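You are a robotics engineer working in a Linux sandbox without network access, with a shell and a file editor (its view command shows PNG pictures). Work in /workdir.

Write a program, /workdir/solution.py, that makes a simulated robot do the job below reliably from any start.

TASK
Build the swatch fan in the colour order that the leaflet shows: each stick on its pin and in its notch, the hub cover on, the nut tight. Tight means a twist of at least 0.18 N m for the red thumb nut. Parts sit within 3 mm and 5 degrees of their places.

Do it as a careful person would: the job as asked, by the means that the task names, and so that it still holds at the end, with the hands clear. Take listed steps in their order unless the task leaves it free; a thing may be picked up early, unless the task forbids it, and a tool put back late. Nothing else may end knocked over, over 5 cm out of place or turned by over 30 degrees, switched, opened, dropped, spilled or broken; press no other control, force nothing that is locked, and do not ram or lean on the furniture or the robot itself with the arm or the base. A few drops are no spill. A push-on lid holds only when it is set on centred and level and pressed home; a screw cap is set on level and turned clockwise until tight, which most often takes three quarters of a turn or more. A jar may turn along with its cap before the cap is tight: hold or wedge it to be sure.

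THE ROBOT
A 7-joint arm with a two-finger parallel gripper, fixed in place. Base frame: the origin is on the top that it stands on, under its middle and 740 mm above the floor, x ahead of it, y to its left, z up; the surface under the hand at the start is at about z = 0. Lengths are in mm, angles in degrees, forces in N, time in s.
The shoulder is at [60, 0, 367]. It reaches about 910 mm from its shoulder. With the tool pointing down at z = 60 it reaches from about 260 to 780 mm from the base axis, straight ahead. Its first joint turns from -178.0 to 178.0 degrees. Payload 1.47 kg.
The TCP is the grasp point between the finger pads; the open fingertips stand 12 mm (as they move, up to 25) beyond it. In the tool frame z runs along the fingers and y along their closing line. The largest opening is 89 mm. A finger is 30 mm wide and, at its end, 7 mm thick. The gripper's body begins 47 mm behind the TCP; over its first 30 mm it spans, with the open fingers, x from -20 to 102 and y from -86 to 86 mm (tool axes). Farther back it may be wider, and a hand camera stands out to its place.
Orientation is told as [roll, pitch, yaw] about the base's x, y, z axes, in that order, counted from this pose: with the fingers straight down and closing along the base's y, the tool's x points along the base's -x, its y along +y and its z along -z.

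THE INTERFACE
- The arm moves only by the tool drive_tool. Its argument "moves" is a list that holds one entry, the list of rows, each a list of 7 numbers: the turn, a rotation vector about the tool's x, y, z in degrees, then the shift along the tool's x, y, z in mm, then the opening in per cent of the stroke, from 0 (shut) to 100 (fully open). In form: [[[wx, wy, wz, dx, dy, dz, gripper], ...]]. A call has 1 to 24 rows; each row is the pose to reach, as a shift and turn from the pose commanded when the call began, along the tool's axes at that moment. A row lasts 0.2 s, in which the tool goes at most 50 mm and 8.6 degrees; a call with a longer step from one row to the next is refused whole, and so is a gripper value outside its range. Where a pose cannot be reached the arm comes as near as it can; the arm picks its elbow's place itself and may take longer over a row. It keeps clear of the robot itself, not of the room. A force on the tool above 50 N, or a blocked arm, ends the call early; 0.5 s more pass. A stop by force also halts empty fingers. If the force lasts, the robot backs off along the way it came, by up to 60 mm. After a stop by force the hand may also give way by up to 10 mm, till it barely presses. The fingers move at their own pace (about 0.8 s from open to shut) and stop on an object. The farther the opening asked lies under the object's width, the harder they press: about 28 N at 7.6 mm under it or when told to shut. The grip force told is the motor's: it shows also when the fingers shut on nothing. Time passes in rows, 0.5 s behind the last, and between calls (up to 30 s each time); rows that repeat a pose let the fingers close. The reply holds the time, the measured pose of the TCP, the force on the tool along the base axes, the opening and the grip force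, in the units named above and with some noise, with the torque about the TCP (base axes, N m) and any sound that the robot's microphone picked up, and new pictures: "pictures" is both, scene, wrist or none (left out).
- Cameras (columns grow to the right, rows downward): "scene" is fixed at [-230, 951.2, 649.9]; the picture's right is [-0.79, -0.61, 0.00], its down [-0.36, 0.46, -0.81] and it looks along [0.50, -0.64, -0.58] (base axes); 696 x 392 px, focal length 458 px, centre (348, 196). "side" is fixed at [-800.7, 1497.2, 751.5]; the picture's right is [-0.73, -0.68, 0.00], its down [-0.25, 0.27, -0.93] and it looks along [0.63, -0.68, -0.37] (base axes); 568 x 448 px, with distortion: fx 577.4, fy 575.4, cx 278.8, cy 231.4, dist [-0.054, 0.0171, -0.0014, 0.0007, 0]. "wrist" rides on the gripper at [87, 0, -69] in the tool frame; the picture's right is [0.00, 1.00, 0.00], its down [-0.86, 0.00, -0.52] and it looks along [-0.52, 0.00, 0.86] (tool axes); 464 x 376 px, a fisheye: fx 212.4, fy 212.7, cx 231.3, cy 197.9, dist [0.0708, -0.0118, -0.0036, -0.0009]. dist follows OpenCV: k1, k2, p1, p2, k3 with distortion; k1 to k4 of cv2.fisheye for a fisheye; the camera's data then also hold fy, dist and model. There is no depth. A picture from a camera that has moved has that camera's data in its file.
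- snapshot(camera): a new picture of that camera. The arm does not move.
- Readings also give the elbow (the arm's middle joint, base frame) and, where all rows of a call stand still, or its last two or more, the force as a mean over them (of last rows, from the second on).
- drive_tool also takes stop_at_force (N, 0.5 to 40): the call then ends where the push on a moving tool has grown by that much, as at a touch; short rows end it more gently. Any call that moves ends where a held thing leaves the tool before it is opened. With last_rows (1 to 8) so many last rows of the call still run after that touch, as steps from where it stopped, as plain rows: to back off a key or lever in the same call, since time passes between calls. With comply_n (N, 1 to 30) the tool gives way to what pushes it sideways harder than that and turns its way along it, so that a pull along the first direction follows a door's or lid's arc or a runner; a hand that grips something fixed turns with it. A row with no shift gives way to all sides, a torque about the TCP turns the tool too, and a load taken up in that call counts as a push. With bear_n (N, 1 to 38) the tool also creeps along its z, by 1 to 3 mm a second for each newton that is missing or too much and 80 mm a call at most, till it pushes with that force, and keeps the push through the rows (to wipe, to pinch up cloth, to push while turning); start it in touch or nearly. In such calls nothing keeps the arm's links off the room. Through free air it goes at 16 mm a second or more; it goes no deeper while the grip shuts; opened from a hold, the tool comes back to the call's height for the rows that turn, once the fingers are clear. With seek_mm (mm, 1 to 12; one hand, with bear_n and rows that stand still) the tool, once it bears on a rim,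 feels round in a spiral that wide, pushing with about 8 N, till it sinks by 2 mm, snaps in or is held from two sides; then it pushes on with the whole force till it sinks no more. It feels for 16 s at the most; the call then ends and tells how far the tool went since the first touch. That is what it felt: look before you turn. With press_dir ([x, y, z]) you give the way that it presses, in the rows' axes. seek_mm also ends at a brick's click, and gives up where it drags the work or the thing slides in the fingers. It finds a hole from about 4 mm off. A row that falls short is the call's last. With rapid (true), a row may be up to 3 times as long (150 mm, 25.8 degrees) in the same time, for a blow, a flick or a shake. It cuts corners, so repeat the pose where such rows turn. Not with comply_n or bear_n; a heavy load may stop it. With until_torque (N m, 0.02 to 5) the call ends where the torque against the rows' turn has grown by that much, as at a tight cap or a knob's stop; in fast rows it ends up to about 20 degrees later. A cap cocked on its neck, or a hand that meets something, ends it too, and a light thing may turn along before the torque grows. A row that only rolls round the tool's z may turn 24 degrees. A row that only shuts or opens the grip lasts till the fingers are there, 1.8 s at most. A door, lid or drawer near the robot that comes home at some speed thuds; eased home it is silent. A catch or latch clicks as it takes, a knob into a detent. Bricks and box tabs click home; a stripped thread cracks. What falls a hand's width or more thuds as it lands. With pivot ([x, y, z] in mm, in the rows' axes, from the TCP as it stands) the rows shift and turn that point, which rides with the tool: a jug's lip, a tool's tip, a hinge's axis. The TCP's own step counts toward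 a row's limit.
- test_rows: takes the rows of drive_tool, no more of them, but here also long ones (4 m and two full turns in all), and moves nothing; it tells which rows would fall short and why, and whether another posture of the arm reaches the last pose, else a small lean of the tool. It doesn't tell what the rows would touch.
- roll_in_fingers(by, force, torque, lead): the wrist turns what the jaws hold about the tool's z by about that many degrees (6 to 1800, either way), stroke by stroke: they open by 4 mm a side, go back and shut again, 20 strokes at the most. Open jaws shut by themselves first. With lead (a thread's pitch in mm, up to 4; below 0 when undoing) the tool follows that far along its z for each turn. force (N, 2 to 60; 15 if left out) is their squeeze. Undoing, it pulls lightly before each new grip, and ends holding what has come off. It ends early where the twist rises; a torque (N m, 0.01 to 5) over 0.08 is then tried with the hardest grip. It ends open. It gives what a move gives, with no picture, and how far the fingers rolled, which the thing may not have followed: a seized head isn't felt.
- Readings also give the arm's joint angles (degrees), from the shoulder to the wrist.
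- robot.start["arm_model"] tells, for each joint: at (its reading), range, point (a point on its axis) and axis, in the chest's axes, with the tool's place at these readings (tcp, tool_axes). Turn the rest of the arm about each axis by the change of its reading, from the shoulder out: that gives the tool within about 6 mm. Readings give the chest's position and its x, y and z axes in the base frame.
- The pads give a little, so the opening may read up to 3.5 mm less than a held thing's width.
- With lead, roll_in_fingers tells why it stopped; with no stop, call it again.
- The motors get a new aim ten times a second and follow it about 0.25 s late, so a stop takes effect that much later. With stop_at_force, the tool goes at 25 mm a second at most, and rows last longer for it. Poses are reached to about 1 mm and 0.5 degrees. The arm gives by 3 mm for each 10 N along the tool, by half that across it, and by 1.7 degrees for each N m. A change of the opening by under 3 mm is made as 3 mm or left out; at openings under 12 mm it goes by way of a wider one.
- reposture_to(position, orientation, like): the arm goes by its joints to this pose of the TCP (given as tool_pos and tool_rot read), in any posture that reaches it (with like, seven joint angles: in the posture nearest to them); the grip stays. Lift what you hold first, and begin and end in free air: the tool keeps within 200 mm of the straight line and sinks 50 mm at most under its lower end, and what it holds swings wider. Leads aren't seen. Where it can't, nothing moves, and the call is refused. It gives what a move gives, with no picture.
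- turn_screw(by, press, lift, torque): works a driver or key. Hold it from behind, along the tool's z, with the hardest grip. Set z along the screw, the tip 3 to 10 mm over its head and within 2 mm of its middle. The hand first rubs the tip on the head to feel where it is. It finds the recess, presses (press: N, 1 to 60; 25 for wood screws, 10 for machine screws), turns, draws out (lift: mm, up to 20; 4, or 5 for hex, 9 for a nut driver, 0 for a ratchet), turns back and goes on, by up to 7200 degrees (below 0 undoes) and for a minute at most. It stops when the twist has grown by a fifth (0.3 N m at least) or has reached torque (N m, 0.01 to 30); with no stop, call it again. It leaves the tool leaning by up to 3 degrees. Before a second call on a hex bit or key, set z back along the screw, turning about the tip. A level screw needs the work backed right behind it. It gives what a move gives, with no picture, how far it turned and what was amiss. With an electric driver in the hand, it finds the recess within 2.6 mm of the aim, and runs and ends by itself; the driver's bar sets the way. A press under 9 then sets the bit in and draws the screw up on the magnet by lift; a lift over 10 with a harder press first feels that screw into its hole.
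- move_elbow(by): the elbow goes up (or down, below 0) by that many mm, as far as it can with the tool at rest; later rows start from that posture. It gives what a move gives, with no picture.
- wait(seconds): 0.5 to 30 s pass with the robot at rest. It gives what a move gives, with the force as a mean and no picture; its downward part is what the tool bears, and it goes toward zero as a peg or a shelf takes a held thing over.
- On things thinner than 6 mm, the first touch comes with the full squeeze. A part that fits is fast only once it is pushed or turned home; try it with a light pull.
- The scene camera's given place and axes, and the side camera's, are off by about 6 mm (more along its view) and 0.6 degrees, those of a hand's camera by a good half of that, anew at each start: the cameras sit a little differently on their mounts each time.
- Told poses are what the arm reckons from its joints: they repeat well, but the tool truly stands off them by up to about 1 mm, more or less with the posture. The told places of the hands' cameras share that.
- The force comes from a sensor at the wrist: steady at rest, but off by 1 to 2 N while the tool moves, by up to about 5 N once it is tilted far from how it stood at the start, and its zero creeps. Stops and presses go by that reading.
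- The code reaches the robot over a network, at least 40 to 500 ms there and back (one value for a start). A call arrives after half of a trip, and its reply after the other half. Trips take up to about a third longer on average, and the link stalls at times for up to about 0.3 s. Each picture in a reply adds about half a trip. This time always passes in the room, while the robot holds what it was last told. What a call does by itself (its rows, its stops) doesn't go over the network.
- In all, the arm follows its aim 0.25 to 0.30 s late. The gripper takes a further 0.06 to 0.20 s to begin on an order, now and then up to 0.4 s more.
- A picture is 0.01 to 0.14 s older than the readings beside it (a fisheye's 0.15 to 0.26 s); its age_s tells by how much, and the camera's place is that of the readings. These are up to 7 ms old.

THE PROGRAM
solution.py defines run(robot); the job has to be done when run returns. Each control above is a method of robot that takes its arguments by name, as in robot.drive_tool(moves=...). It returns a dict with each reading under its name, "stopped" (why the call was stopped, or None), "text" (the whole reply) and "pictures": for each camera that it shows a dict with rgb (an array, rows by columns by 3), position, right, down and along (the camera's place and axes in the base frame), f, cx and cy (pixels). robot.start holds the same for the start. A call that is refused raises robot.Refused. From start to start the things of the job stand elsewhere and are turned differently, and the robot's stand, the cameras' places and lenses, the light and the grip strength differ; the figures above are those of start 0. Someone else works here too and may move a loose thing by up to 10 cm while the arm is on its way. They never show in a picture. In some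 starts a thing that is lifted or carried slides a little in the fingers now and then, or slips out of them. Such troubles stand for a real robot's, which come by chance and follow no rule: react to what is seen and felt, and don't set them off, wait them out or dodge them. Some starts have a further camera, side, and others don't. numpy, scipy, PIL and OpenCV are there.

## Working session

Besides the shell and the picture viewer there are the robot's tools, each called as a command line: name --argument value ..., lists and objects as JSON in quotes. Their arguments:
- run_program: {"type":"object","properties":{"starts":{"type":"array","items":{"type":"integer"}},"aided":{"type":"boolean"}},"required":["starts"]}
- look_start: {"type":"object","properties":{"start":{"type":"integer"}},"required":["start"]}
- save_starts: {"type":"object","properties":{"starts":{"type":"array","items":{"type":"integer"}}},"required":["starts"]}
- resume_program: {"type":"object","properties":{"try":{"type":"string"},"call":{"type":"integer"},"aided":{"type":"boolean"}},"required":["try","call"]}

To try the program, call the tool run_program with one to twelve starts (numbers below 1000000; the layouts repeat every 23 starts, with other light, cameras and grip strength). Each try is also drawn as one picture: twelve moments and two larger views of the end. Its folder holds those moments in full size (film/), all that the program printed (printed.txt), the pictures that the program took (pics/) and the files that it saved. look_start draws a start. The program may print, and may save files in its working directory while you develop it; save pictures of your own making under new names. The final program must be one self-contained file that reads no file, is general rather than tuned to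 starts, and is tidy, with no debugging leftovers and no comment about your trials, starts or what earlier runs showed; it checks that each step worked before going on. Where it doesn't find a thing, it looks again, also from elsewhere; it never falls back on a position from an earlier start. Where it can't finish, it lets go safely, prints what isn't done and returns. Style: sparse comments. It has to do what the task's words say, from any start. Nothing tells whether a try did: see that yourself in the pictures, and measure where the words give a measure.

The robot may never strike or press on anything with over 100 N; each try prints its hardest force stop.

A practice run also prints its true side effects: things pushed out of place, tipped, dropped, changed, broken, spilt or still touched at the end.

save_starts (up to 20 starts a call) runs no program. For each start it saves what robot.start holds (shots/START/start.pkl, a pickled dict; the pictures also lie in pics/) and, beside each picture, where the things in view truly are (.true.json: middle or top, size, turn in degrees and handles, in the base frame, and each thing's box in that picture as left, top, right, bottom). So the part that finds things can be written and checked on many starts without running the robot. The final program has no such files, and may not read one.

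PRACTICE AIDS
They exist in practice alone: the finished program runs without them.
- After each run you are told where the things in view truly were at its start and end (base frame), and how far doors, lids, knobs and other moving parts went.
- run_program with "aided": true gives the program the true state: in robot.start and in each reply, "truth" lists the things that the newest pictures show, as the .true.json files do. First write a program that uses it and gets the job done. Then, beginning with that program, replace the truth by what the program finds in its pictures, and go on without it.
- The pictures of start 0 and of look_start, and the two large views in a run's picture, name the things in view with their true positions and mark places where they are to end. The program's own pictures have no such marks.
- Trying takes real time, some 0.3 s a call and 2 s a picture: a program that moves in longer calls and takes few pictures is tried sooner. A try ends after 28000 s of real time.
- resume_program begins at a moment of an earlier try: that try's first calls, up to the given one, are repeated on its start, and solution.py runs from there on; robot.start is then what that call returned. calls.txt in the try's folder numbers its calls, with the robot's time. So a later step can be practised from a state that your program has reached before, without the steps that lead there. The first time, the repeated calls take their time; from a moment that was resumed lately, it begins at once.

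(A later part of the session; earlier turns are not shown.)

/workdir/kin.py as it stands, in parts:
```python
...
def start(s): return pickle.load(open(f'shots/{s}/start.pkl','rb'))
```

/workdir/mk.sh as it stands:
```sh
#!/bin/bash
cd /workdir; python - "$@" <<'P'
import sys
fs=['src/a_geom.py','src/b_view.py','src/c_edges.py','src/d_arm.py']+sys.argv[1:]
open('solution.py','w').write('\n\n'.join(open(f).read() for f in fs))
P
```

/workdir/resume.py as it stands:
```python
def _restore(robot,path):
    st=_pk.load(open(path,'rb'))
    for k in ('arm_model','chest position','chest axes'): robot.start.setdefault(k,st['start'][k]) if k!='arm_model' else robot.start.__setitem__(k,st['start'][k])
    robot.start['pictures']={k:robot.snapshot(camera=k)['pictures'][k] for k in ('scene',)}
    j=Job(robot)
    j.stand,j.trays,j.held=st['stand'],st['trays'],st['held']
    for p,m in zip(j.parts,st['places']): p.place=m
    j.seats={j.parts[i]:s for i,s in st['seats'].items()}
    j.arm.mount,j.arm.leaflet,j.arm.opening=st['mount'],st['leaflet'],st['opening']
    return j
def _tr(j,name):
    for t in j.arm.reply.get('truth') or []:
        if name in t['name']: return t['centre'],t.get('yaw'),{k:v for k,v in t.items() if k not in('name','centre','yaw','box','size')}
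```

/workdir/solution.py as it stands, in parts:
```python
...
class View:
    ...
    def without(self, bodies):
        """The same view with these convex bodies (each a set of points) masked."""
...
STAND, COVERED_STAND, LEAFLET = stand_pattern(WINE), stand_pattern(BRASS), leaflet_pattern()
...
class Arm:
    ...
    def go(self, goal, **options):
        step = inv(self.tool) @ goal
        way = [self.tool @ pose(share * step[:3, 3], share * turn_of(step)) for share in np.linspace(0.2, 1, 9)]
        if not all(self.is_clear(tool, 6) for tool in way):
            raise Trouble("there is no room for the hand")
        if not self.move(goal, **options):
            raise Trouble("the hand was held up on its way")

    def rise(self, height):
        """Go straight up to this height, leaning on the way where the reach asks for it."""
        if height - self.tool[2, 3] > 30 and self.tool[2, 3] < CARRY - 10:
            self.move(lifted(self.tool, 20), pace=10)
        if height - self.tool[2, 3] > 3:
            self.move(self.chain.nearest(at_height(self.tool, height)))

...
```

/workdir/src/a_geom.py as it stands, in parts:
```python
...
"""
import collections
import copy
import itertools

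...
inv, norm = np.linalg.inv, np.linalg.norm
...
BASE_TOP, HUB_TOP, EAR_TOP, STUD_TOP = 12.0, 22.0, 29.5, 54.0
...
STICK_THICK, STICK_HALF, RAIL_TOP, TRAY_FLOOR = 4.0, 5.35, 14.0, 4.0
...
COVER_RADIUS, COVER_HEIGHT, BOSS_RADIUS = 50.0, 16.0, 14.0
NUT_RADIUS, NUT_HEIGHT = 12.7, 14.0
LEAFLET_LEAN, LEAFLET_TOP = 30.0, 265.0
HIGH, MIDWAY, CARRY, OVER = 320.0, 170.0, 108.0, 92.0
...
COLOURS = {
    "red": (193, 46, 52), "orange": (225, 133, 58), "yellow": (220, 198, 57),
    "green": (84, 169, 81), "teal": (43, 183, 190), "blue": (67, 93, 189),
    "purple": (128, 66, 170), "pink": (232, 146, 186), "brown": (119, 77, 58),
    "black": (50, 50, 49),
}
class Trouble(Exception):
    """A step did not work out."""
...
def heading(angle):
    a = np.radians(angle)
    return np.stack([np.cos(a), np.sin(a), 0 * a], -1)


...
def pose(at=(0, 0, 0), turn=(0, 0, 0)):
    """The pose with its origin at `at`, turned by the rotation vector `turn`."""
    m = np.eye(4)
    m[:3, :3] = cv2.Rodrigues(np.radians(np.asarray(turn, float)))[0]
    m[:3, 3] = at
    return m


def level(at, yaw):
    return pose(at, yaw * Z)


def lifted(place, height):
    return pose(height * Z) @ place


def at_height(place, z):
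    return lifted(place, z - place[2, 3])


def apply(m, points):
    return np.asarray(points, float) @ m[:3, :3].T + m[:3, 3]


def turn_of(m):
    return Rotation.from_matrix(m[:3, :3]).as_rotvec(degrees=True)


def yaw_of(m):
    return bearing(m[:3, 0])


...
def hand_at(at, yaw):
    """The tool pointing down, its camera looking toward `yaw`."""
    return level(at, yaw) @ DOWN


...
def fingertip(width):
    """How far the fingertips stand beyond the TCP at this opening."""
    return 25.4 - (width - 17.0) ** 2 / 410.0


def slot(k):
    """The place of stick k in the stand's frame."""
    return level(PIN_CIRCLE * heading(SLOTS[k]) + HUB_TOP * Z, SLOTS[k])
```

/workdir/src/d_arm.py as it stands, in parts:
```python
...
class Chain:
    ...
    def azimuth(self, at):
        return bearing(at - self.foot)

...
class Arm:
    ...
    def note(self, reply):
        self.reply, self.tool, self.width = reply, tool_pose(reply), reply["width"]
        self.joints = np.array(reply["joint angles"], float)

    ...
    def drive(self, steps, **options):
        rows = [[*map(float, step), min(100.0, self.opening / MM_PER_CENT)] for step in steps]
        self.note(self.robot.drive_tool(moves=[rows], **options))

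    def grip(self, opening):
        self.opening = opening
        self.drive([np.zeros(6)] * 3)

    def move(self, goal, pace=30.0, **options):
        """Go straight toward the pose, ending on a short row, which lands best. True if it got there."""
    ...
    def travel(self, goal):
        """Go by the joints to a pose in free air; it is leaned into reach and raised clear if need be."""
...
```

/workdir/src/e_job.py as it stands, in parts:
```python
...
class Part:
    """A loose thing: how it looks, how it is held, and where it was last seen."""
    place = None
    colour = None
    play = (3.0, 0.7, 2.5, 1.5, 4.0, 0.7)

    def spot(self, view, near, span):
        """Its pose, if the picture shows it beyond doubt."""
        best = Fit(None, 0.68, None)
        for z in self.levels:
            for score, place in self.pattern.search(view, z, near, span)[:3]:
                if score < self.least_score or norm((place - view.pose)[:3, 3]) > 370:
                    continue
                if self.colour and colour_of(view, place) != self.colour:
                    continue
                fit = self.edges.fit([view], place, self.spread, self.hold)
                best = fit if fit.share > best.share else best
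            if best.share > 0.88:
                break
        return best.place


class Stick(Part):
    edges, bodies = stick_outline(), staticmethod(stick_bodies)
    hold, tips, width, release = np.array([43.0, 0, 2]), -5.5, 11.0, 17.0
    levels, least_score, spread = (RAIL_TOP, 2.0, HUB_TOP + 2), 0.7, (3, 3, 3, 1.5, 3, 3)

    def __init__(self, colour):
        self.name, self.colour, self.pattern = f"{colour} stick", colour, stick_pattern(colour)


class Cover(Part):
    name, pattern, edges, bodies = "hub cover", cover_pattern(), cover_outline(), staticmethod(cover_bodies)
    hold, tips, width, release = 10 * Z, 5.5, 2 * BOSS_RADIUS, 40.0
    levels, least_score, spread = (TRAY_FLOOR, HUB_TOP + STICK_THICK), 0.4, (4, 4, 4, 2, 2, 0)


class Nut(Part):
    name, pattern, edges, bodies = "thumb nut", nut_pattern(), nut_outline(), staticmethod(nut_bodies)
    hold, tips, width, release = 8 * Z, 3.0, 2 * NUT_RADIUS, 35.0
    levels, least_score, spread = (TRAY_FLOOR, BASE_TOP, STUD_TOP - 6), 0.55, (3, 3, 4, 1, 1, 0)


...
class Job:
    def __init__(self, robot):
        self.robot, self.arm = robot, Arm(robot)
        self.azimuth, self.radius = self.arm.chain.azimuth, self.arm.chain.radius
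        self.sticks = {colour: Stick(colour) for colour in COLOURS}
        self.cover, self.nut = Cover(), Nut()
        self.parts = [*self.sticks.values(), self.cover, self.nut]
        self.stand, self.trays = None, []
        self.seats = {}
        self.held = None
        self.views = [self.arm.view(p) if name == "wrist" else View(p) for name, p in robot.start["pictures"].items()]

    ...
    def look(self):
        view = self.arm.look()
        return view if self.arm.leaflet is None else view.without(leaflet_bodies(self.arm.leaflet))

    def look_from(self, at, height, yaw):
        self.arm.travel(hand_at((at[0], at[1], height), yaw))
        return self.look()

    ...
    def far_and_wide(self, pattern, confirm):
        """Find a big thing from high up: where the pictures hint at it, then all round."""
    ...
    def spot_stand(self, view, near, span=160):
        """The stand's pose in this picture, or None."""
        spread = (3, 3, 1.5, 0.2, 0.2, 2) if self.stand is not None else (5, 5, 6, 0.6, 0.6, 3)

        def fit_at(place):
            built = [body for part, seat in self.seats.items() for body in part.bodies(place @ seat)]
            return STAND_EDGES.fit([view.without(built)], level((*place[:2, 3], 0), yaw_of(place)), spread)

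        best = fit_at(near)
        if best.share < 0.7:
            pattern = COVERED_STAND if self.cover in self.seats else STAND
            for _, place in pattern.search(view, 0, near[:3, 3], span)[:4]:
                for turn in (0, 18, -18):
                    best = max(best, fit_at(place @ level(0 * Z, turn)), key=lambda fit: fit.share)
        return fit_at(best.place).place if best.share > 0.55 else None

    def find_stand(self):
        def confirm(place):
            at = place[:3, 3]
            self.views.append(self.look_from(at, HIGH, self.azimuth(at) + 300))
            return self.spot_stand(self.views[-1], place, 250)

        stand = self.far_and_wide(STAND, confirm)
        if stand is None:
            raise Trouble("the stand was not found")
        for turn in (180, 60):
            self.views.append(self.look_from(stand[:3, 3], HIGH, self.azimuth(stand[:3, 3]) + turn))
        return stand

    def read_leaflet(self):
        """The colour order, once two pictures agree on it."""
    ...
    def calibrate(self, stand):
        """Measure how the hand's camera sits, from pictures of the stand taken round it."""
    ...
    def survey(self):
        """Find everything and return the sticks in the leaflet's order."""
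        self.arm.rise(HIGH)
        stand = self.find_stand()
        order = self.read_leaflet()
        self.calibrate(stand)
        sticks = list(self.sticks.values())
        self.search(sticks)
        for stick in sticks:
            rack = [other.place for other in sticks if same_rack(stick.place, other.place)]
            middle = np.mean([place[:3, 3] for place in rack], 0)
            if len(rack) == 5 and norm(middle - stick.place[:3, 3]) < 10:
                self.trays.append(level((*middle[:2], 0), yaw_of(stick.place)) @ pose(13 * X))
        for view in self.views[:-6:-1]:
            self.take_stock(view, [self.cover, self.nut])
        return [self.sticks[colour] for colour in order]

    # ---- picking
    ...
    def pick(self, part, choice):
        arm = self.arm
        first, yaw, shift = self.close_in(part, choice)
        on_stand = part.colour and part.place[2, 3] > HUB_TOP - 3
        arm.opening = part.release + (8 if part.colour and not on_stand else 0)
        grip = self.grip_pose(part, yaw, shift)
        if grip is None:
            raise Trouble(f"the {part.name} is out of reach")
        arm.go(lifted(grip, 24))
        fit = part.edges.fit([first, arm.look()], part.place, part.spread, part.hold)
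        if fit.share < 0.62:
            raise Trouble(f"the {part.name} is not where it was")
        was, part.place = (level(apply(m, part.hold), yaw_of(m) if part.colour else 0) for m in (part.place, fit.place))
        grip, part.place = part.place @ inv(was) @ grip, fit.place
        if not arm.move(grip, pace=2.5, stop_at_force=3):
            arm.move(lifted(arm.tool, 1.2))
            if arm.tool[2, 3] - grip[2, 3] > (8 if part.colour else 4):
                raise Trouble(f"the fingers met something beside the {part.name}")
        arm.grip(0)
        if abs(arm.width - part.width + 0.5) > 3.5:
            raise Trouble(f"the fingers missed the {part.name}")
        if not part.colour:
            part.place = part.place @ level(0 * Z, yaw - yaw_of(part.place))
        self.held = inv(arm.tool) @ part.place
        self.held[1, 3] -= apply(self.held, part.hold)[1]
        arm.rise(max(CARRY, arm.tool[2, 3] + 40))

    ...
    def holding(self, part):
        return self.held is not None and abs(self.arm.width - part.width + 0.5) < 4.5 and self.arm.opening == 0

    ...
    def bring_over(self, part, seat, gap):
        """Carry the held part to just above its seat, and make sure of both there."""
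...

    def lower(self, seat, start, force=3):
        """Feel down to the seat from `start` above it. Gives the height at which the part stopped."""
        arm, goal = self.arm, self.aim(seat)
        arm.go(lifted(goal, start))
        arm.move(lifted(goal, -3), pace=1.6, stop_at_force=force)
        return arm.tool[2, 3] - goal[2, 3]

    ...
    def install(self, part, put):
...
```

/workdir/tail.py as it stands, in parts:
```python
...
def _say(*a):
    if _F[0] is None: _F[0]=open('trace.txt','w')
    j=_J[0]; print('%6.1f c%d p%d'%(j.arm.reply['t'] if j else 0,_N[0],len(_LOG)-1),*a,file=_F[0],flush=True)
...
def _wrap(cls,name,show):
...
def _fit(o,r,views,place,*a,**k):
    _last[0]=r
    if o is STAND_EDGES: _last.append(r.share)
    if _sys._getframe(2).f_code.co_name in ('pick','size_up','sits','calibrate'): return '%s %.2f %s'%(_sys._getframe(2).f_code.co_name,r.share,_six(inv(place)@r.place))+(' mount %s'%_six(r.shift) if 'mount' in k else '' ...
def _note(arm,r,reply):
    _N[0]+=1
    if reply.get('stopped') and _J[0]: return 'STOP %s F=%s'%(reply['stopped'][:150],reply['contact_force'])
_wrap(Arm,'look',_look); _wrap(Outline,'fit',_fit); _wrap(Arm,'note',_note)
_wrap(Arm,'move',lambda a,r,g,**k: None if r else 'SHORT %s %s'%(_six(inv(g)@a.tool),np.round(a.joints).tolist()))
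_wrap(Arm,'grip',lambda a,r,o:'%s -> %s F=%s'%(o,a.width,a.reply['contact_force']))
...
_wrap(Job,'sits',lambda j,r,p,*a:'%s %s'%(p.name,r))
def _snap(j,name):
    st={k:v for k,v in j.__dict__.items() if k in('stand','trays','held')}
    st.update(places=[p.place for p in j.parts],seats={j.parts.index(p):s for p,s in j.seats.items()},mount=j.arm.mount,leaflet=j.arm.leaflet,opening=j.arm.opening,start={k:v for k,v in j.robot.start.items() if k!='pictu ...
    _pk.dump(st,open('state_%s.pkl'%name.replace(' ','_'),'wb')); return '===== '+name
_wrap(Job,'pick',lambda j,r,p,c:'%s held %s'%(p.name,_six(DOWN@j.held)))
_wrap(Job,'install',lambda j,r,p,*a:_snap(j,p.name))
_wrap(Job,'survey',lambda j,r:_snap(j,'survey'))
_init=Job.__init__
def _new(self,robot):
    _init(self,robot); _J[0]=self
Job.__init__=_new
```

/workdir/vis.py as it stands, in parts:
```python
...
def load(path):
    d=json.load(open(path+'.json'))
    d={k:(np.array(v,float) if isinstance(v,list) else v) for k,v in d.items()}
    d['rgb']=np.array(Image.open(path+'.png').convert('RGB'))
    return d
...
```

```bash
cd /workdir; sed -n '/install ===== thumb/,$p' runs/017_start16/trace.txt | cut -c1-600
```

```text
 473.9 c37 p8 install ===== thumb nut
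 476.8 c39 p9 spot_stand [191.1, 397.7, -0.5, -0.1, 0.1, -85.4] 0.94
 479.6 c40 p9 t: 479.6 | tool_pos: [192.1, 398.2, 74.6] | tool_rot: [-0.2, 0.1, -108.5] | contact_force: [0.2, 0.6, 0.0] | moment: [-0.1, 0.03, 0.02] | width: 35.6 | grasp_force: 0.1
 543.0 c41 p9 t: 543.0 | tool_pos: [191.2, 397.2, 72.6] | tool_rot: [-0.1, 0.7, 71.8] | contact_force: [0.3, 0.3, -0.3] | mean force: [-0.03, 0.22, -0.27] | moment: [-0.05, 0.04, 0.0] | width: 38.5 | grasp_force: 0.1 | fingers rolled: 1080.0 | strokes: 7
 544.2 c42 p10 ([192.0, 398.0, 52.0], 119.0, {'tilt': 0, 'foot_top_z': [45.0, 59.0]}) ([226.0, 401.0, 27.0], -86.0, {'tilt': 0, 'foot_top_z': [0.0, 54.0]})
 605.3 c43 p10 t: 605.3 | tool_pos: [191.9, 398.0, 70.3] | tool_rot: [0.9, 0.6, 71.0] | contact_force: [0.1, 0.2, -0.6] | mean force: [0.24, 0.2, -0.42] | moment: [-0.03, 0.02, 0.0] | width: 38.5 | grasp_force: 0.1 | fingers rolled: 900.0 | strokes: 6
 606.5 c44 p11 ([192.0, 398.0, 49.0], -64.0, {'tilt': 0, 'foot_top_z': [42.0, 56.0]}) ([226.0, 401.0, 27.0], -86.0, {'tilt': 0, 'foot_top_z': [0.0, 54.0]})
 608.4 c45 p11 move SHORT [0.6, 0.1, -0.2, 0.6, 0.9, -147.9] [120.0, 33.0, -44.0, 135.0, 51.0, 30.0, 175.0]
 609.4 c46 p11 move SHORT [0.4, 0.3, 0.0, 0.6, 0.9, -148.0] [120.0, 33.0, -44.0, 135.0, 51.0, 30.0, 175.0]
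 609.4 c46 p11 t: 609.4 | tool_pos: [191.7, 398.0, 70.7] | tool_rot: [0.5, 0.6, 39.8] | contact_force: [0.6, 0.1, -0.1] | moment: [-0.01, 0.1, 0.0] | width: 38.5 | grasp_force: 0.1 | out of reach, approached as far as the arm can: row 1 (row 1: the arm would meet the robot's body; short by 0.0 mm and 7.0 degrees)
 611.2 c47 p11 grip 0 -> 25.2 F=[0.1, 0.1, 0.2]
 611.2 c47 p11 t: 611.2 | tool_pos: [191.8, 398.0, 70.8] | tool_rot: [0.5, 0.7, 39.8] | contact_force: [0.1, 0.1, 0.2] | mean force: [0.26, 0.04, -0.08] | moment: [-0.07, 0.0, 0.01] | width: 25.2 | grasp_force: 27.5
 612.7 c48 p11 [0.4, 0.7, 39.3] [-0.04, 0.03, 0.03] [0.2, 0.1, -0.3] None 28.0
 614.3 c49 p11 [0.4, 0.7, 39.3] [-0.02, 0.0, 0.02] [0.0, 0.0, 0.0] None 27.9
 615.9 c50 p11 [0.4, 0.7, 39.3] [-0.06, 0.03, 0.03] [0.2, 0.3, -0.1] None 27.7
 617.4 c51 p11 [0.4, 0.7, 39.3] [-0.06, -0.03, 0.03] [-0.1, 0.3, 0.0] None 27.9
 619.0 c52 p11 [0.4, 0.7, 39.3] [-0.02, 0.03, 0.01] [0.2, 0.0, -0.1] None 28.0
 620.6 c53 p11 [0.4, 0.7, 39.3] [0.0, 0.03, 0.02] [0.1, -0.1, 0.1] None 27.6
 622.2 c54 p11 [0.4, 0.7, 39.3] [-0.02, 0.04, 0.01] [0.3, 0.0, -0.3] None 28.3
 623.8 c55 p11 [0.4, 0.7, 39.3] [-0.02, 0.03, 0.02] [0.2, 0.1, 0.2] None 28.5
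 625.0 c56 p12 ([192.0, 398.0, 49.0], -64.0, {'tilt': 0, 'foot_top_z': [42.0, 56.0]}) ([226.0, 401.0, 27.0], -86.0, {'tilt': 0, 'foot_top_z': [0.0, 54.0]})
 626.6 c57 p12 grip 35 -> 35.1 F=[0.4, -0.2, 0.1]
 627.6 c58 p12 move SHORT [-0.3, -0.2, 25.0, 0.0, 0.0, -0.0] [120.0, 33.0, -44.0, 135.0, 51.0, 30.0, 176.0]
 628.8 c59 p13 ([192.0, 398.0, 49.0], -64.0, {'tilt': 0, 'foot_top_z': [42.0, 56.0]}) ([226.0, 401.0, 27.0], -86.0, {'tilt': 0, 'foot_top_z': [0.0, 54.0]})
```

```bash
cd /workdir; cat > x1.py <<'E'
def _b(arm): return ' | '.join(l for l in arm.reply['text'].split('\n') if not l.startswith(('chest','elbow','mean','grasp','tool_pos')))
def run(robot):
    j=_restore(robot,'/workdir/runs/011_start16/state_black_stick.pkl'); arm=j.arm
    j.install(j.cover,j.put_cover)
    j.install(j.nut,j.put_nut)
    yaw=j.azimuth(j.stand[:3,3])+270
    def upright(z): return hand_at(apply(j.stand,(z+4+fingertip(25.5))*Z),yaw)
    arm.travel(upright(48+30)); v=j.look(); j.stand=j.spot_stand(v,j.stand)
    arm.move(upright(45),pace=3,stop_at_force=3); _snap(j,'ready'); _say(_b(arm))
    for i in range(4):
        arm.note(robot.roll_in_fingers(by=1800,lead=1.0,torque=0.25)); _say(_b(arm),arm.reply['stopped'])
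        stop=arm.reply['stopped']
        arm.opening=arm.width; arm.look(); _say(_tr(j,'nut'),_tr(j,'stand'),_tr(j,'cover'))
        if stop: break
    arm.drive([[0,0,-10*i,0,0,0] for i in (1,2,3,4,4,4)]); _say(_b(arm))
    arm.grip(0); _say(_b(arm))
    for k in range(8):
        arm.drive([[0,0,1,0,0,0],[0,0,2,0,0,0],[0,0,2,0,0,0],[0,0,2,0,0,0]]); _say(arm.reply['tool_rot'],arm.reply['moment'],arm.reply['contact_force'],arm.reply['stopped'],arm.reply['grasp_force'])
        if abs(arm.reply['moment'][2])>0.35: break
    arm.look(); _say(_tr(j,'nut'),_tr(j,'stand'))
    arm.grip(35); arm.move(lifted(arm.tool,25)); arm.look(); _say(_tr(j,'nut'),_tr(j,'stand'))
E
./mk.sh src/e_job.py tail.py resume.py x1.py
```

```text
(no output)
```

resume_program --try "011_start16" --call 218 --aided true

```text
start 16: the program ran to its end; ended at 657 s after 60 calls; force stops 0; side effects: none; picture: runs/018_start16/film.png
truly, at the start (base frame, mm): swatch stand middle [226.0, 401.0, 27.0], turned -86.0 degrees; blue swatch stick middle [311.0, 738.0, 17.0], turned 8.0 degrees; red swatch stick middle [316.0, 705.0, 17.0], turned 8.0 degrees; black swatch stick middle [320.0, 671.0, 17.0], turned 8.0 degrees; yellow swatch stick middle [325.0, 637.0, 17.0], turned 8.0 degrees; pink swatch stick middle [329.0, 604.0, 17.0], turned 8.0 degrees; hub cover middle [203.0, 656.0, 12.0], turned -82.0 degrees; green swatch stick middle [332.0, 213.0, 17.0], turned 1.0 degrees; brown swatch stick middle [333.0, 179.0, 17.0], turned 1.0 degrees; orange swatch stick middle [333.0, 145.0, 17.0], turned 1.0 degrees; purple swatch stick middle [334.0, 111.0, 17.0], turned 1.0 degrees; teal swatch stick middle [334.0, 77.0, 17.0], turned 1.0 degrees; red thumb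 nut middle [204.0, 100.0, 11.0], turned 86.0 degrees; white swatch tray middle [277.0, 665.0, 9.0], turned -82.0 degrees; swatch fan leaflet middle [559.0, 247.0, 133.0], turned -88.0 degrees; grey swatch tray middle [290.0, 144.0, 9.0], turned -89.0 degrees
truly, at the end (base frame, mm): swatch stand middle [226.0, 400.0, 27.0], turned -85.0 degrees; blue swatch stick middle [293.0, 390.0, 25.0], turned -4.0 degrees; red swatch stick middle [199.0, 499.0, 25.0], turned 86.0 degrees; black swatch stick middle [216.0, 300.0, 25.0], turned -76.0 degrees; yellow swatch stick middle [257.0, 475.0, 25.0], turned 50.0 degrees; pink swatch stick middle [268.0, 332.0, 25.0], turned -41.0 degrees; hub cover middle [192.0, 398.0, 34.0], turned 5.0 degrees; green swatch stick middle [278.0, 451.0, 25.0], turned 32.0 degrees; brown swatch stick middle [245.0, 312.0, 25.0], turned -58.0 degrees; orange swatch stick middle [230.0, 491.0, 25.0], turned 68.0 degrees; purple swatch stick middle [285.0, 359.0, 25.0], turned -22.0 degrees; teal swatch stick middle [290.0, 421.0, 25.0], turned 14.0 degrees; red thumb nut middle [192.0, 398.0, 49.0], turned 102.0 degrees; grey swatch tray middle [290.0, 144.0, 9.0], turned -89.0 degrees; white swatch tray middle [277.0, 665.0, 9.0], turned -82.0 degrees; cream order tray middle [220.0, 330.0, -279.0], turned -90.0 degrees
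```

```bash
cd /workdir; sed -n '/install ===== thumb/,$p' runs/018_start16/trace.txt | sed "s/{'tilt': 0, 'foot_top_z': //g" | cut -c1-700
```

```text
 475.5 c37 p8 install ===== thumb nut
 478.3 c38 p8 travel [191.0, 397.0, 108.0] lean 0 [72, 16, 0, 140, 0, 24, -90]
 479.4 c39 p9 spot_stand [191.3, 398.3, -0.1, -0.1, -0.0, -85.5] 0.99
 482.8 c40 p9 t: 482.8 | tool_rot: [0.0, -0.1, -18.3] | contact_force: [0.6, 0.7, -0.1] | moment: [-0.1, 0.08, 0.01] | width: 35.6 | joint angles: [71.8, 21.9, 0.0, 138.9, -0.2, 19.1, -89.8] | joints allow a turn about the tool's z of: [230.0, -130.0]
 546.9 c41 p9 t: 546.9 | tool_rot: [-0.1, -0.3, 131.2] | contact_force: [0.2, 0.3, -0.6] | moment: [-0.04, 0.02, 0.01] | width: 38.5 | joint angles: [85.2, 23.0, -11.4, 139.0, 14.6, 18.7, 109.6] | fingers rolled: 1110.0 | strokes: 7 None
 548.0 c42 p10 ([191.0, 398.0, 52.0], 87.0, [45.0, 59.0]}) ([226.0, 401.0, 27.0], -86.0, [0.0, 54.0]}) ([192.0, 398.0, 34.0], 5.0, [26.0, 42.0]})
 609.8 c43 p10 t: 609.8 | tool_rot: [-0.6, -0.1, 60.6] | contact_force: [0.1, 0.2, -0.1] | moment: [-0.04, 0.02, 0.0] | width: 38.5 | joint angles: [98.1, 25.3, -22.4, 137.9, 25.8, 20.5, 172.6] | fingers rolled: 970.0 | strokes: 6 None
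 611.0 c44 p11 ([192.0, 398.0, 49.0], -164.0, [42.0, 56.0]}) ([226.0, 401.0, 27.0], -86.0, [0.0, 54.0]}) ([192.0, 398.0, 34.0], 5.0, [26.0, 42.0]})
 634.1 c45 p11 note STOP the twist at the wrist rose to the torque asked for F=[0.3, -0.1, -0.4]
 634.1 c45 p11 t: 634.1 | tool_rot: [0.0, 0.4, 149.9] | contact_force: [0.3, -0.1, -0.4] | moment: [0.01, 0.03, 0.0] | width: 38.5 | joint angles: [77.1, 23.1, -4.5, 138.8, 4.4, 18.3, 98.9] | fingers rolled: 82.0 | strokes: 3 | stopped: the twist at the wrist rose to the torque asked for the twist at the wrist rose to the torque asked for
 635.3 c46 p12 ([192.0, 398.0, 49.0], 104.0, [42.0, 56.0]}) ([226.0, 400.0, 27.0], -85.0, [0.0, 54.0]}) ([192.0, 398.0, 34.0], 5.0, [26.0, 42.0]})
 637.4 c47 p12 t: 637.4 | tool_rot: [0.0, 0.4, -169.8] | contact_force: [0.4, -0.1, -0.5] | moment: [0.01, 0.05, 0.0] | width: 38.5 | joint angles: [67.9, 23.0, 3.3, 139.0, -5.4, 17.9, 65.9] | joints allow a turn about the tool's z of: [140.0, -280.0]
 639.2 c48 p12 grip 0 -> 26.0 F=[1.0, -0.8, -0.4]
 639.2 c48 p12 t: 639.2 | tool_rot: [0.1, 0.4, -169.9] | contact_force: [1.0, -0.8, -0.4] | moment: [-0.18, -0.02, 0.05] | width: 26.0 | joint angles: [67.9, 22.9, 3.3, 139.1, -5.4, 18.0, 66.0] | joints allow a turn about the tool's z of: [140.0, -280.0]
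 640.8 c49 p12 [0.3, 0.4, -171.6] [-0.18, 0.0, 0.03] [1.3, -2.9, 1.1] None 27.5
 642.3 c50 p12 [0.4, 0.4, -173.7] [0.16, 0.08, 0.08] [1.3, -2.6, 0.1] None 27.9
 643.9 c51 p12 [0.4, 0.3, -175.8] [0.11, 0.07, 0.02] [1.4, -2.7, -0.2] None 27.8
 645.5 c52 p12 [0.2, 0.1, -177.7] [-0.06, -0.01, -0.01] [0.8, -3.3, 0.7] None 28.2
 647.1 c53 p12 [0.3, 0.2, -179.3] [-0.27, -0.1, 0.12] [1.2, -3.1, 1.5] None 28.0
 648.6 c54 p12 [0.2, 0.6, 178.5] [0.15, -0.02, 0.21] [0.4, -0.4, -0.3] None 28.0
 650.2 c55 p12 [0.2, 0.6, 176.8] [-0.25, 0.06, 0.33] [-0.3, -0.3, 1.0] None 27.6
 651.8 c56 p12 [0.2, 0.6, 174.9] [-0.02, 0.01, 0.37] [0.4, -0.8, 0.6] None 27.3
 653.0 c57 p13 ([192.0, 398.0, 49.0], 102.0, [42.0, 56.0]}) ([226.0, 400.0, 27.0], -85.0, [0.0, 54.0]})
 654.9 c58 p13 grip 35 -> 35.1 F=[0.3, 0.0, -0.1]
 657.2 c60 p14 ([192.0, 398.0, 49.0], 102.0, [42.0, 56.0]}) ([226.0, 400.0, 27.0], -85.0, [0.0, 54.0]})
```

```bash
cd /workdir; python - <<'E'
p='/workdir/src/e_job.py'; s=open(p).read()
a=s.index('    def lower(self')
s=s[:a]+'''    def lower(self, place, start, force=3):
        """Feel the held part down to this pose from `start` above it. Gives the height at which it stopped."""
        arm, goal = self.arm, place @ inv(self.held)
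        arm.go(lifted(goal, start))
        arm.move(lifted(goal, -3), pace=1.6, stop_at_force=force)
        return arm.tool[2, 3] - goal[2, 3]

    def slip_on(self, part, seat):
        """Bring the part's hole over the stud and down it, feeling round if it lands on the stud's end."""
        arm, entered = self.arm, at_height(seat, STUD_TOP - LEAD_IN)
        self.bring_over(part, entered, LEAD_IN + 7)
        if self.lower(self.stand @ entered, LEAD_IN + 4) > LEAD_IN / 2:
            arm.drive([np.zeros(6)] * 2, bear_n=6, seek_mm=4, press_dir=(-arm.tool[2, :3]).tolist())
            depth = (self.stand @ entered)[2, 3] - (arm.tool @ self.held)[2, 3]
            if depth < -LEAD_IN / 2:
                raise Trouble(f"the {part.name} missed the stud")
            self.held = inv(arm.tool) @ lifted(self.stand @ entered, -depth)

    def let_go(self, part):
        arm = self.arm
        part.place, self.held = arm.tool @ self.held, None
        arm.grip(part.release)
        arm.move(arm.tool @ pose(-30 * Z), pace=10)

    def put_back(self, part):
        """Set the held part down where it was first taken from."""
        self.arm.travel(at_height(part.home @ inv(self.held), CARRY))
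        self.lower(part.home, 15)
        self.let_go(part)
        self.arm.rise(CARRY)

    def put_stick(self, stick):
        self.bring_over(stick, stick.seat, 12)
        if self.lower(self.stand @ stick.seat, 8) > 3 and self.failures[stick] % 3 < 2:
            raise Trouble(f"the {stick.name} would not go down")

    def put_cover(self):
        self.slip_on(self.cover, self.cover.seat)
        self.lower(self.stand @ self.cover.seat, 8, force=5)

    def put_nut(self):
        facing = self.azimuth(self.stand[:3, 3]) + 180 - yaw_of(self.stand)
        self.slip_on(self.nut, level(0 * Z, facing))

    def install(self, part):
        if self.held is None:
            self.pick(part, self.failures[part])
        if part.colour:
            self.put_stick(part)
        elif part is self.cover:
            self.put_cover()
        else:
            self.put_nut()
        self.let_go(part)
        view = self.look()
        if not (self.find_in(view, part) and self.sits(part, view)) and not self.seen_seated(part):
            raise Trouble(f"the {part.name} is not in its seat")
        self.seated.append(part)
        self.arm.rise(CARRY)

    def take_off_cover(self):
        self.cover.place = self.stand @ self.cover.seat
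        self.seated.remove(self.cover)
        self.pick(self.cover, 0)
        self.put_back(self.cover)

    # ---- the nut

    def twist_holds(self):
        """Grip the nut and turn it slowly. True if it stands the twist that counts as tight."""
        arm = self.arm
        back = -60 if arm.joints[6] > 0 else 0
        arm.drive([np.r_[share * back * Z, 0, 0, 0] for share in np.linspace(0.2, 1, 5)])
        arm.grip(0)
        if abs(arm.width - self.nut.width) > 3:
            arm.grip(self.nut.release)
            raise Trouble("the fingers missed the nut")
        arm.drive([np.r_[turn * Z, 0, 0, 0] for turn in np.linspace(1, 30, 24)], until_torque=TWIST)
        holds = arm.reply["stopped"] and abs(arm.reply["moment"][2]) > TIGHT
        arm.grip(self.nut.release)
        return holds

    def tighten(self):
        """Run the nut down its thread with an upright hand and pull it tight."""
        arm, nut = self.arm, self.nut
        yaw = self.azimuth(self.stand[:3, 3]) + 270
        arm.opening = nut.release
        for height in (CARRY, STUD_TOP + 42):
            view = self.look_from(self.stand[:3, 3], height, yaw) if height == CARRY else self.look()
            if not self.find_in(view, nut):
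                raise Trouble("the stand is not to be seen")
            arm.go(hand_at(apply(self.stand, (STUD_TOP + 42) * Z), yaw))
        if not arm.move(hand_at(apply(self.stand, (BOSS_TOP + 7 + fingertip(nut.width)) * Z), yaw), pace=3, stop_at_force=3):
            raise Trouble("the fingers met something beside the nut")
        for _ in range(6):
            arm.note(self.robot.roll_in_fingers(by=1080, lead=PITCH / 2, torque=TWIST))
            arm.opening = arm.width
            if arm.reply["stopped"] and self.twist_holds():
                break
        else:
            raise Trouble("the nut does not get tight")
        arm.rise(CARRY)
        nut.seat = pose(BOSS_TOP * Z)
        if not self.seen_seated(nut):
            nut.seat = Nut.seat
            raise Trouble("the nut has stuck above the cover")
        self.tight = True

    # ---- checking

    def find_in(self, view, part=None):
        """Take the stand's pose from this picture, in which the part may be on its seat."""
        stand = self.spot_stand(view.without(part.bodies(self.stand @ part.seat) if part else []), self.stand)
        self.stand = self.stand if stand is None else stand
        return stand is not None

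    def sits(self, part, view):
        """Whether the picture shows the part in its seat."""
        others = [other for other in self.seated if other is not part and (part.colour or other is self.nut)]
        view = view.without([body for other in others for body in other.bodies(self.stand @ other.seat)])
        fit = part.edges.fit([view], self.stand @ part.seat, part.spread, part.hold)
        off = inv(self.stand @ part.seat) @ fit.place
        return fit.share > 0.6 and norm(off[:2, 3]) < part.slack and abs(off[2, 3]) < 2.6 and norm(turn_of(off)) < 3.5

    def seen_seated(self, part):
        """Look at the part's seat from close by, and from a second side if need be."""
        for turn in (0, 70):
            seat = self.stand @ part.seat
            yaw = turn + (yaw_of(seat) if part.colour else self.azimuth(seat[:3, 3]) + 150)
            at = apply(seat, part.hold)
            view = self.look_from(at + 20 * heading(yaw), at[2] + 55, yaw)
            if self.find_in(view, part) and self.sits(part, view):
                return True
        return False

    def inspect(self):
        """Look over all that is built, and strike off what has left its seat."""
        view = self.look_from(apply(self.stand, -20 * Y), CARRY + 15, yaw_of(self.stand) - 90)
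        if not self.find_in(view):
            self.stand = self.find_stand()
        for part in list(self.seated):
            if not self.sits(part, view) and not self.seen_seated(part):
                self.seated.remove(part)
                part.place = self.stand @ part.seat

    # ---- the whole

    def next_part(self):
        return next((part for part in self.parts if part not in self.seated), None)

    def step(self, part):
        if part is None:
            self.tighten()
        elif part is not self.nut and self.nut in self.seated:
            raise Trouble(f"the {part.name} is out of place under the nut")
        elif part.colour and self.cover in self.seated:
            self.take_off_cover()
        else:
            self.install(part)
        if self.next_part() in (self.cover, self.nut) or self.tight:
            self.inspect()

    def recover(self, part):
        """Get clear after a step that failed. The part is kept if it is still held well."""
        arm = self.arm
        if self.held is None or not self.holding(part):
            self.held = None
            if arm.opening < part.release:
                arm.grip(part.release)
        arm.rise(CARRY)
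        if self.held is None and self.seated:
            self.inspect()
        elif self.held is not None and self.failures[part] % 4 == 0:
            self.put_back(part)

    def build(self):
        self.survey()
        while self.next_part() or not self.tight:
            part = self.next_part()
            try:
                self.step(part)
            except (Trouble, self.robot.Refused):
                self.failures[part] += 1
                if self.failures[part] > 7:
                    raise
                with contextlib.suppress(Trouble, self.robot.Refused):
                    self.recover(part or self.nut)

    def leave(self):
        """Set down what is still held and take the hand away."""
        if self.held is not None:
            try:
                self.put_back(self.in_hand)
            except (Trouble, self.robot.Refused):
                self.arm.move(at_height(self.arm.tool, 20), pace=5, stop_at_force=3)
                self.let_go(self.in_hand)
        self.arm.rise(MIDWAY + 60)

    def not_done(self):
        missing = [f"the {part.name} is not in place" for part in self.parts if part not in self.seated]
        return missing + ([] if self.tight else ["the nut is not tight"])


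def run(robot):
    job = Job(robot)
    try:
        job.build()
        print("The fan is built and the nut is tight.")
    except (Trouble, robot.Refused) as trouble:
        print(f"Stopped because {trouble}. Not done: {'; '.join(job.not_done())}.")
    with contextlib.suppress(Trouble, robot.Refused):
        job.leave()
'''
s=s.replace('''    place = None
    colour = None
''','''    place = home = seat = colour = None
    slack = 2.5
''')
s=s.replace('''    levels, least_score, spread = (RAIL_TOP, 2.0, HUB_TOP + 2), 0.7, (3, 3, 3, 1.5, 3, 3)
''','''    levels, least_score, spread = (RAIL_TOP, 2.0, HUB_TOP + 2), 0.7, (3, 3, 3, 1.5, 3, 3)
    slack = 1.9
''')
s=s.replace('''(TRAY_FLOOR, HUB_TOP + STICK_THICK), 0.4, (4, 4, 4, 2, 2, 0)
''','''(TRAY_FLOOR, HUB_TOP + STICK_THICK), 0.4, (4, 4, 4, 2, 2, 0)
    seat = level((HUB_TOP + STICK_THICK) * Z, -90)
''')
s=s.replace('''(TRAY_FLOOR, BASE_TOP, STUD_TOP - 6), 0.55, (3, 3, 4, 1, 1, 0)
''','''(TRAY_FLOOR, BASE_TOP, STUD_TOP - LEAD_IN), 0.55, (3, 3, 4, 1, 1, 0)
    seat, slack = pose((STUD_TOP - LEAD_IN) * Z), 3.0
''')
s=s.replace('''        self.sticks = {colour: Stick(colour) for colour in COLOURS}
        self.cover, self.nut = Cover(), Nut()
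        self.parts = [*self.sticks.values(), self.cover, self.nut]
        self.stand, self.trays = None, []
        self.seats = {}
        self.held = None
''','''        self.cover, self.nut = Cover(), Nut()
        self.parts = [*map(Stick, COLOURS), self.cover, self.nut]
        self.stand, self.trays = None, []
        self.in_hand = self.held = None
        self.seated, self.tight, self.failures = [], False, collections.Counter()
''')
s=s.replace('''for part, seat in self.seats.items() for body in part.bodies(place @ seat)]''','''for part in self.seated for body in part.bodies(place @ part.seat)]''')
s=s.replace("self.cover in self.seats","self.cover in self.seated")
s=s.replace('''        stand = self.far_and_wide(STAND, confirm)
        if stand is None:
            raise Trouble("the stand was not found")
        for turn in (180, 60):
            self.views.append(self.look_from(stand[:3, 3], HIGH, self.azimuth(stand[:3, 3]) + turn))
        return stand
''','''        stand = self.far_and_wide(COVERED_STAND if self.cover in self.seated else STAND, confirm)
        if stand is None:
            raise Trouble("the stand was not found")
        return stand
''')
s=s.replace('''        """Find everything and return the sticks in the leaflet's order."""
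        self.arm.rise(HIGH)
        stand = self.find_stand()
        order = self.read_leaflet()
        self.calibrate(stand)
        sticks = list(self.sticks.values())
''','''        """Find everything, and give the sticks their seats in the leaflet's order."""
        self.arm.rise(HIGH)
        stand = self.find_stand()
        for turn in (180, 60):
            self.views.append(self.look_from(stand[:3, 3], HIGH, self.azimuth(stand[:3, 3]) + turn))
        order = self.read_leaflet()
        sticks = self.parts[:-2] = sorted(self.parts[:-2], key=lambda stick: order.index(stick.colour))
        for k, stick in enumerate(sticks):
            stick.seat = slot(k)
        self.calibrate(stand)
''')
s=s.replace('''        return [self.sticks[colour] for colour in order]
''','')
s=s.replace('''        self.held = inv(arm.tool) @ part.place
''','''        part.home = part.place if part.home is None else part.home
        self.in_hand, self.held = part, inv(arm.tool) @ part.place
''')
open(p,'w').write(s)
p='/workdir/src/a_geom.py'; s=open(p).read()
s=s.replace("import collections\n","import collections\nimport contextlib\n")
s=s.replace("NUT_RADIUS, NUT_HEIGHT = 12.7, 14.0\n","BOSS_TOP = HUB_TOP + STICK_THICK + COVER_HEIGHT\nNUT_RADIUS, NUT_HEIGHT, LEAD_IN, PITCH = 12.7, 14.0, 6.0, 1.0\nTIGHT, TWIST = 0.18, 0.26\n")
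open(p,'w').write(s)

p='/workdir/tail.py'; s=open(p).read()
a=s.index('def _snap'); b=s.index("_wrap(Job,'pick'")
s=s[:a]+'''def _snap(j,name):
    st={k:v for k,v in j.__dict__.items() if k in('stand','trays','held','tight')}
    st.update(parts=[(p.name,p.place,p.home,p.seat) for p in j.parts],seated=[p.name for p in j.seated],mount=j.arm.mount,leaflet=j.arm.leaflet,opening=j.arm.opening,start={k:v for k,v in j.robot.start.items() if k!='pictures'})
    _pk.dump(st,open('state_%s.pkl'%name.replace(' ','_'),'wb')); return '===== '+name
_wrap(Job,'twist_holds',lambda j,r:'%s'%r)
_wrap(Job,'inspect',lambda j,r:'%d seated'%len(j.seated))
_wrap(Job,'tighten',lambda j,r:_snap(j,'tight'))
_wrap(Job,'step',lambda j,r,p:None)
_wrap(Job,'recover',lambda j,r,p:'done')
_wrap(Job,'put_back',lambda j,r,p:'done')
'''+s[b:]
s=s.replace('''    if reply.get('stopped') and _J[0]: return 'STOP %s F=%s'%(reply['stopped'][:150],reply['contact_force'])''','''    if not _J[0]: return None
    extra=[l for l in reply['text'].split('\\n') if l and not l.startswith(('t:','tool_','contact_f','mean f','moment','width','grasp_f','joint','elbow','chest','stopped','truth','pictures'))]
    st=(reply.get('stopped') or '').replace('the force on the tool changed by as much as was asked','touch').split('; the commanded')[0]
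    if extra or (st and 'touch' not in st): return 'STOP %s F=%s M=%s %s'%(st[:200],reply['contact_force'],reply['moment'],' | '.join(extra)[:300])''')
s=s.replace("_wrap(Arm,'move',lambda a,r,g,**k: None if r else","_wrap(Arm,'move',lambda a,r,g,**k: None if r or _sys._getframe(2).f_code.co_name=='lower' else")
s=s.replace("in ('pick','size_up','sits','calibrate')","in ('pick','size_up','sits','calibrate') and r.share>0.45")
open(p,'w').write(s)
open('/workdir/resume.py','w').write('''def _restore(robot,path):
    st=_pk.load(open(path,'rb'))
    robot.start['arm_model']=st['start']['arm_model']
    robot.start['pictures']={k:robot.snapshot(camera=k)['pictures'][k] for k in ('scene',)}
    j=Job(robot); by={p.name:p for p in j.parts}
    j.stand,j.trays,j.held=st['stand'],st['trays'],st['held']
    if 'places' in st:
        for p,m in zip(j.parts,st['places']): p.place=m
        for i,s in st['seats'].items(): j.parts[i].seat=s; j.seated.append(j.parts[i])
    else:
        j.parts=[by[n] for n,*_ in st['parts']]; j.seated=[by[n] for n in st['seated']]
        for n,a,b,c in st['parts']: by[n].place,by[n].home,by[n].seat=a,b,c
    j.arm.mount,j.arm.leaflet,j.arm.opening=st['mount'],st['leaflet'],st['opening']
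    j.survey=lambda:None
    return j
def _tr(j,name):
    for t in j.arm.reply.get('truth') or []:
        if name in t['name']: return t['centre'],t.get('yaw'),t.get('tilt')
''')
E
cat > x1.py <<'E'
def run(robot):
    j=_restore(robot,'/workdir/runs/011_start16/state_black_stick.pkl'); arm=j.arm
    bo=j.bring_over
    def off(part,seat,gap):
        bo(part,seat,gap); j.held=pose((2.2,1.6,0))@j.held
    j.bring_over=off
    j.inspect(); j.build(); 
    arm.travel(hand_at(apply(j.stand,100*Z),j.azimuth(j.stand[:3,3])+200)); arm.move(hand_at(apply(j.stand,72*Z),j.azimuth(j.stand[:3,3])+200),pace=3,stop_at_force=3)
    arm.grip(0)
    for k in range(14):
        arm.drive([[0,0,2,0,0,0],[0,0,4,0,0,0],[0,0,4,0,0,0],[0,0,4,0,0,0]]); _say(arm.reply['tool_rot'],arm.reply['moment'],arm.reply['stopped'])
    arm.look(); _say(_tr(j,'nut'),_tr(j,'stand'))
    arm.grip(35);j.leave()
E
./mk.sh src/e_job.py tail.py resume.py x1.py; python -m pyflakes solution.py 2>/dev/null | head
```

```text
(no output)
```

resume_program --try "011_start16" --call 218 --aided true

```text
start 16: the program ran to its end; ended at 797 s after 122 calls; force stops 0; side effects: none; picture: runs/019_start16/film.png
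truly, at the start (base frame, mm): swatch stand middle [226.0, 401.0, 27.0], turned -86.0 degrees; blue swatch stick middle [311.0, 738.0, 17.0], turned 8.0 degrees; red swatch stick middle [316.0, 705.0, 17.0], turned 8.0 degrees; black swatch stick middle [320.0, 671.0, 17.0], turned 8.0 degrees; yellow swatch stick middle [325.0, 637.0, 17.0], turned 8.0 degrees; pink swatch stick middle [329.0, 604.0, 17.0], turned 8.0 degrees; hub cover middle [203.0, 656.0, 12.0], turned -82.0 degrees; green swatch stick middle [332.0, 213.0, 17.0], turned 1.0 degrees; brown swatch stick middle [333.0, 179.0, 17.0], turned 1.0 degrees; orange swatch stick middle [333.0, 145.0, 17.0], turned 1.0 degrees; purple swatch stick middle [334.0, 111.0, 17.0], turned 1.0 degrees; teal swatch stick middle [334.0, 77.0, 17.0], turned 1.0 degrees; red thumb nut middle [204.0, 100.0, 11.0], turned 86.0 degrees; white swatch tray middle [277.0, 665.0, 9.0], turned -82.0 degrees; swatch fan leaflet middle [559.0, 247.0, 133.0], turned -88.0 degrees; grey swatch tray middle [290.0, 144.0, 9.0], turned -89.0 degrees
truly, at the end (base frame, mm): swatch stand middle [226.0, 400.0, 27.0], turned -85.0 degrees; blue swatch stick middle [293.0, 390.0, 25.0], turned -4.0 degrees; red swatch stick middle [199.0, 498.0, 25.0], turned 86.0 degrees; black swatch stick middle [216.0, 299.0, 25.0], turned -76.0 degrees; yellow swatch stick middle [257.0, 475.0, 25.0], turned 50.0 degrees; pink swatch stick middle [269.0, 332.0, 25.0], turned -41.0 degrees; hub cover middle [192.0, 398.0, 34.0], turned 5.0 degrees; green swatch stick middle [278.0, 451.0, 25.0], turned 32.0 degrees; brown swatch stick middle [245.0, 312.0, 25.0], turned -58.0 degrees; orange swatch stick middle [230.0, 491.0, 25.0], turned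 68.0 degrees; purple swatch stick middle [285.0, 359.0, 25.0], turned -22.0 degrees; teal swatch stick middle [290.0, 421.0, 25.0], turned 14.0 degrees; red thumb nut middle [192.0, 397.0, 49.0], turned 104.0 degrees; grey swatch tray middle [290.0, 144.0, 9.0], turned -89.0 degrees; white swatch tray middle [277.0, 665.0, 9.0], turned -82.0 degrees; swatch fan leaflet middle [559.0, 247.0, 133.0], turned -88.0 degrees
```

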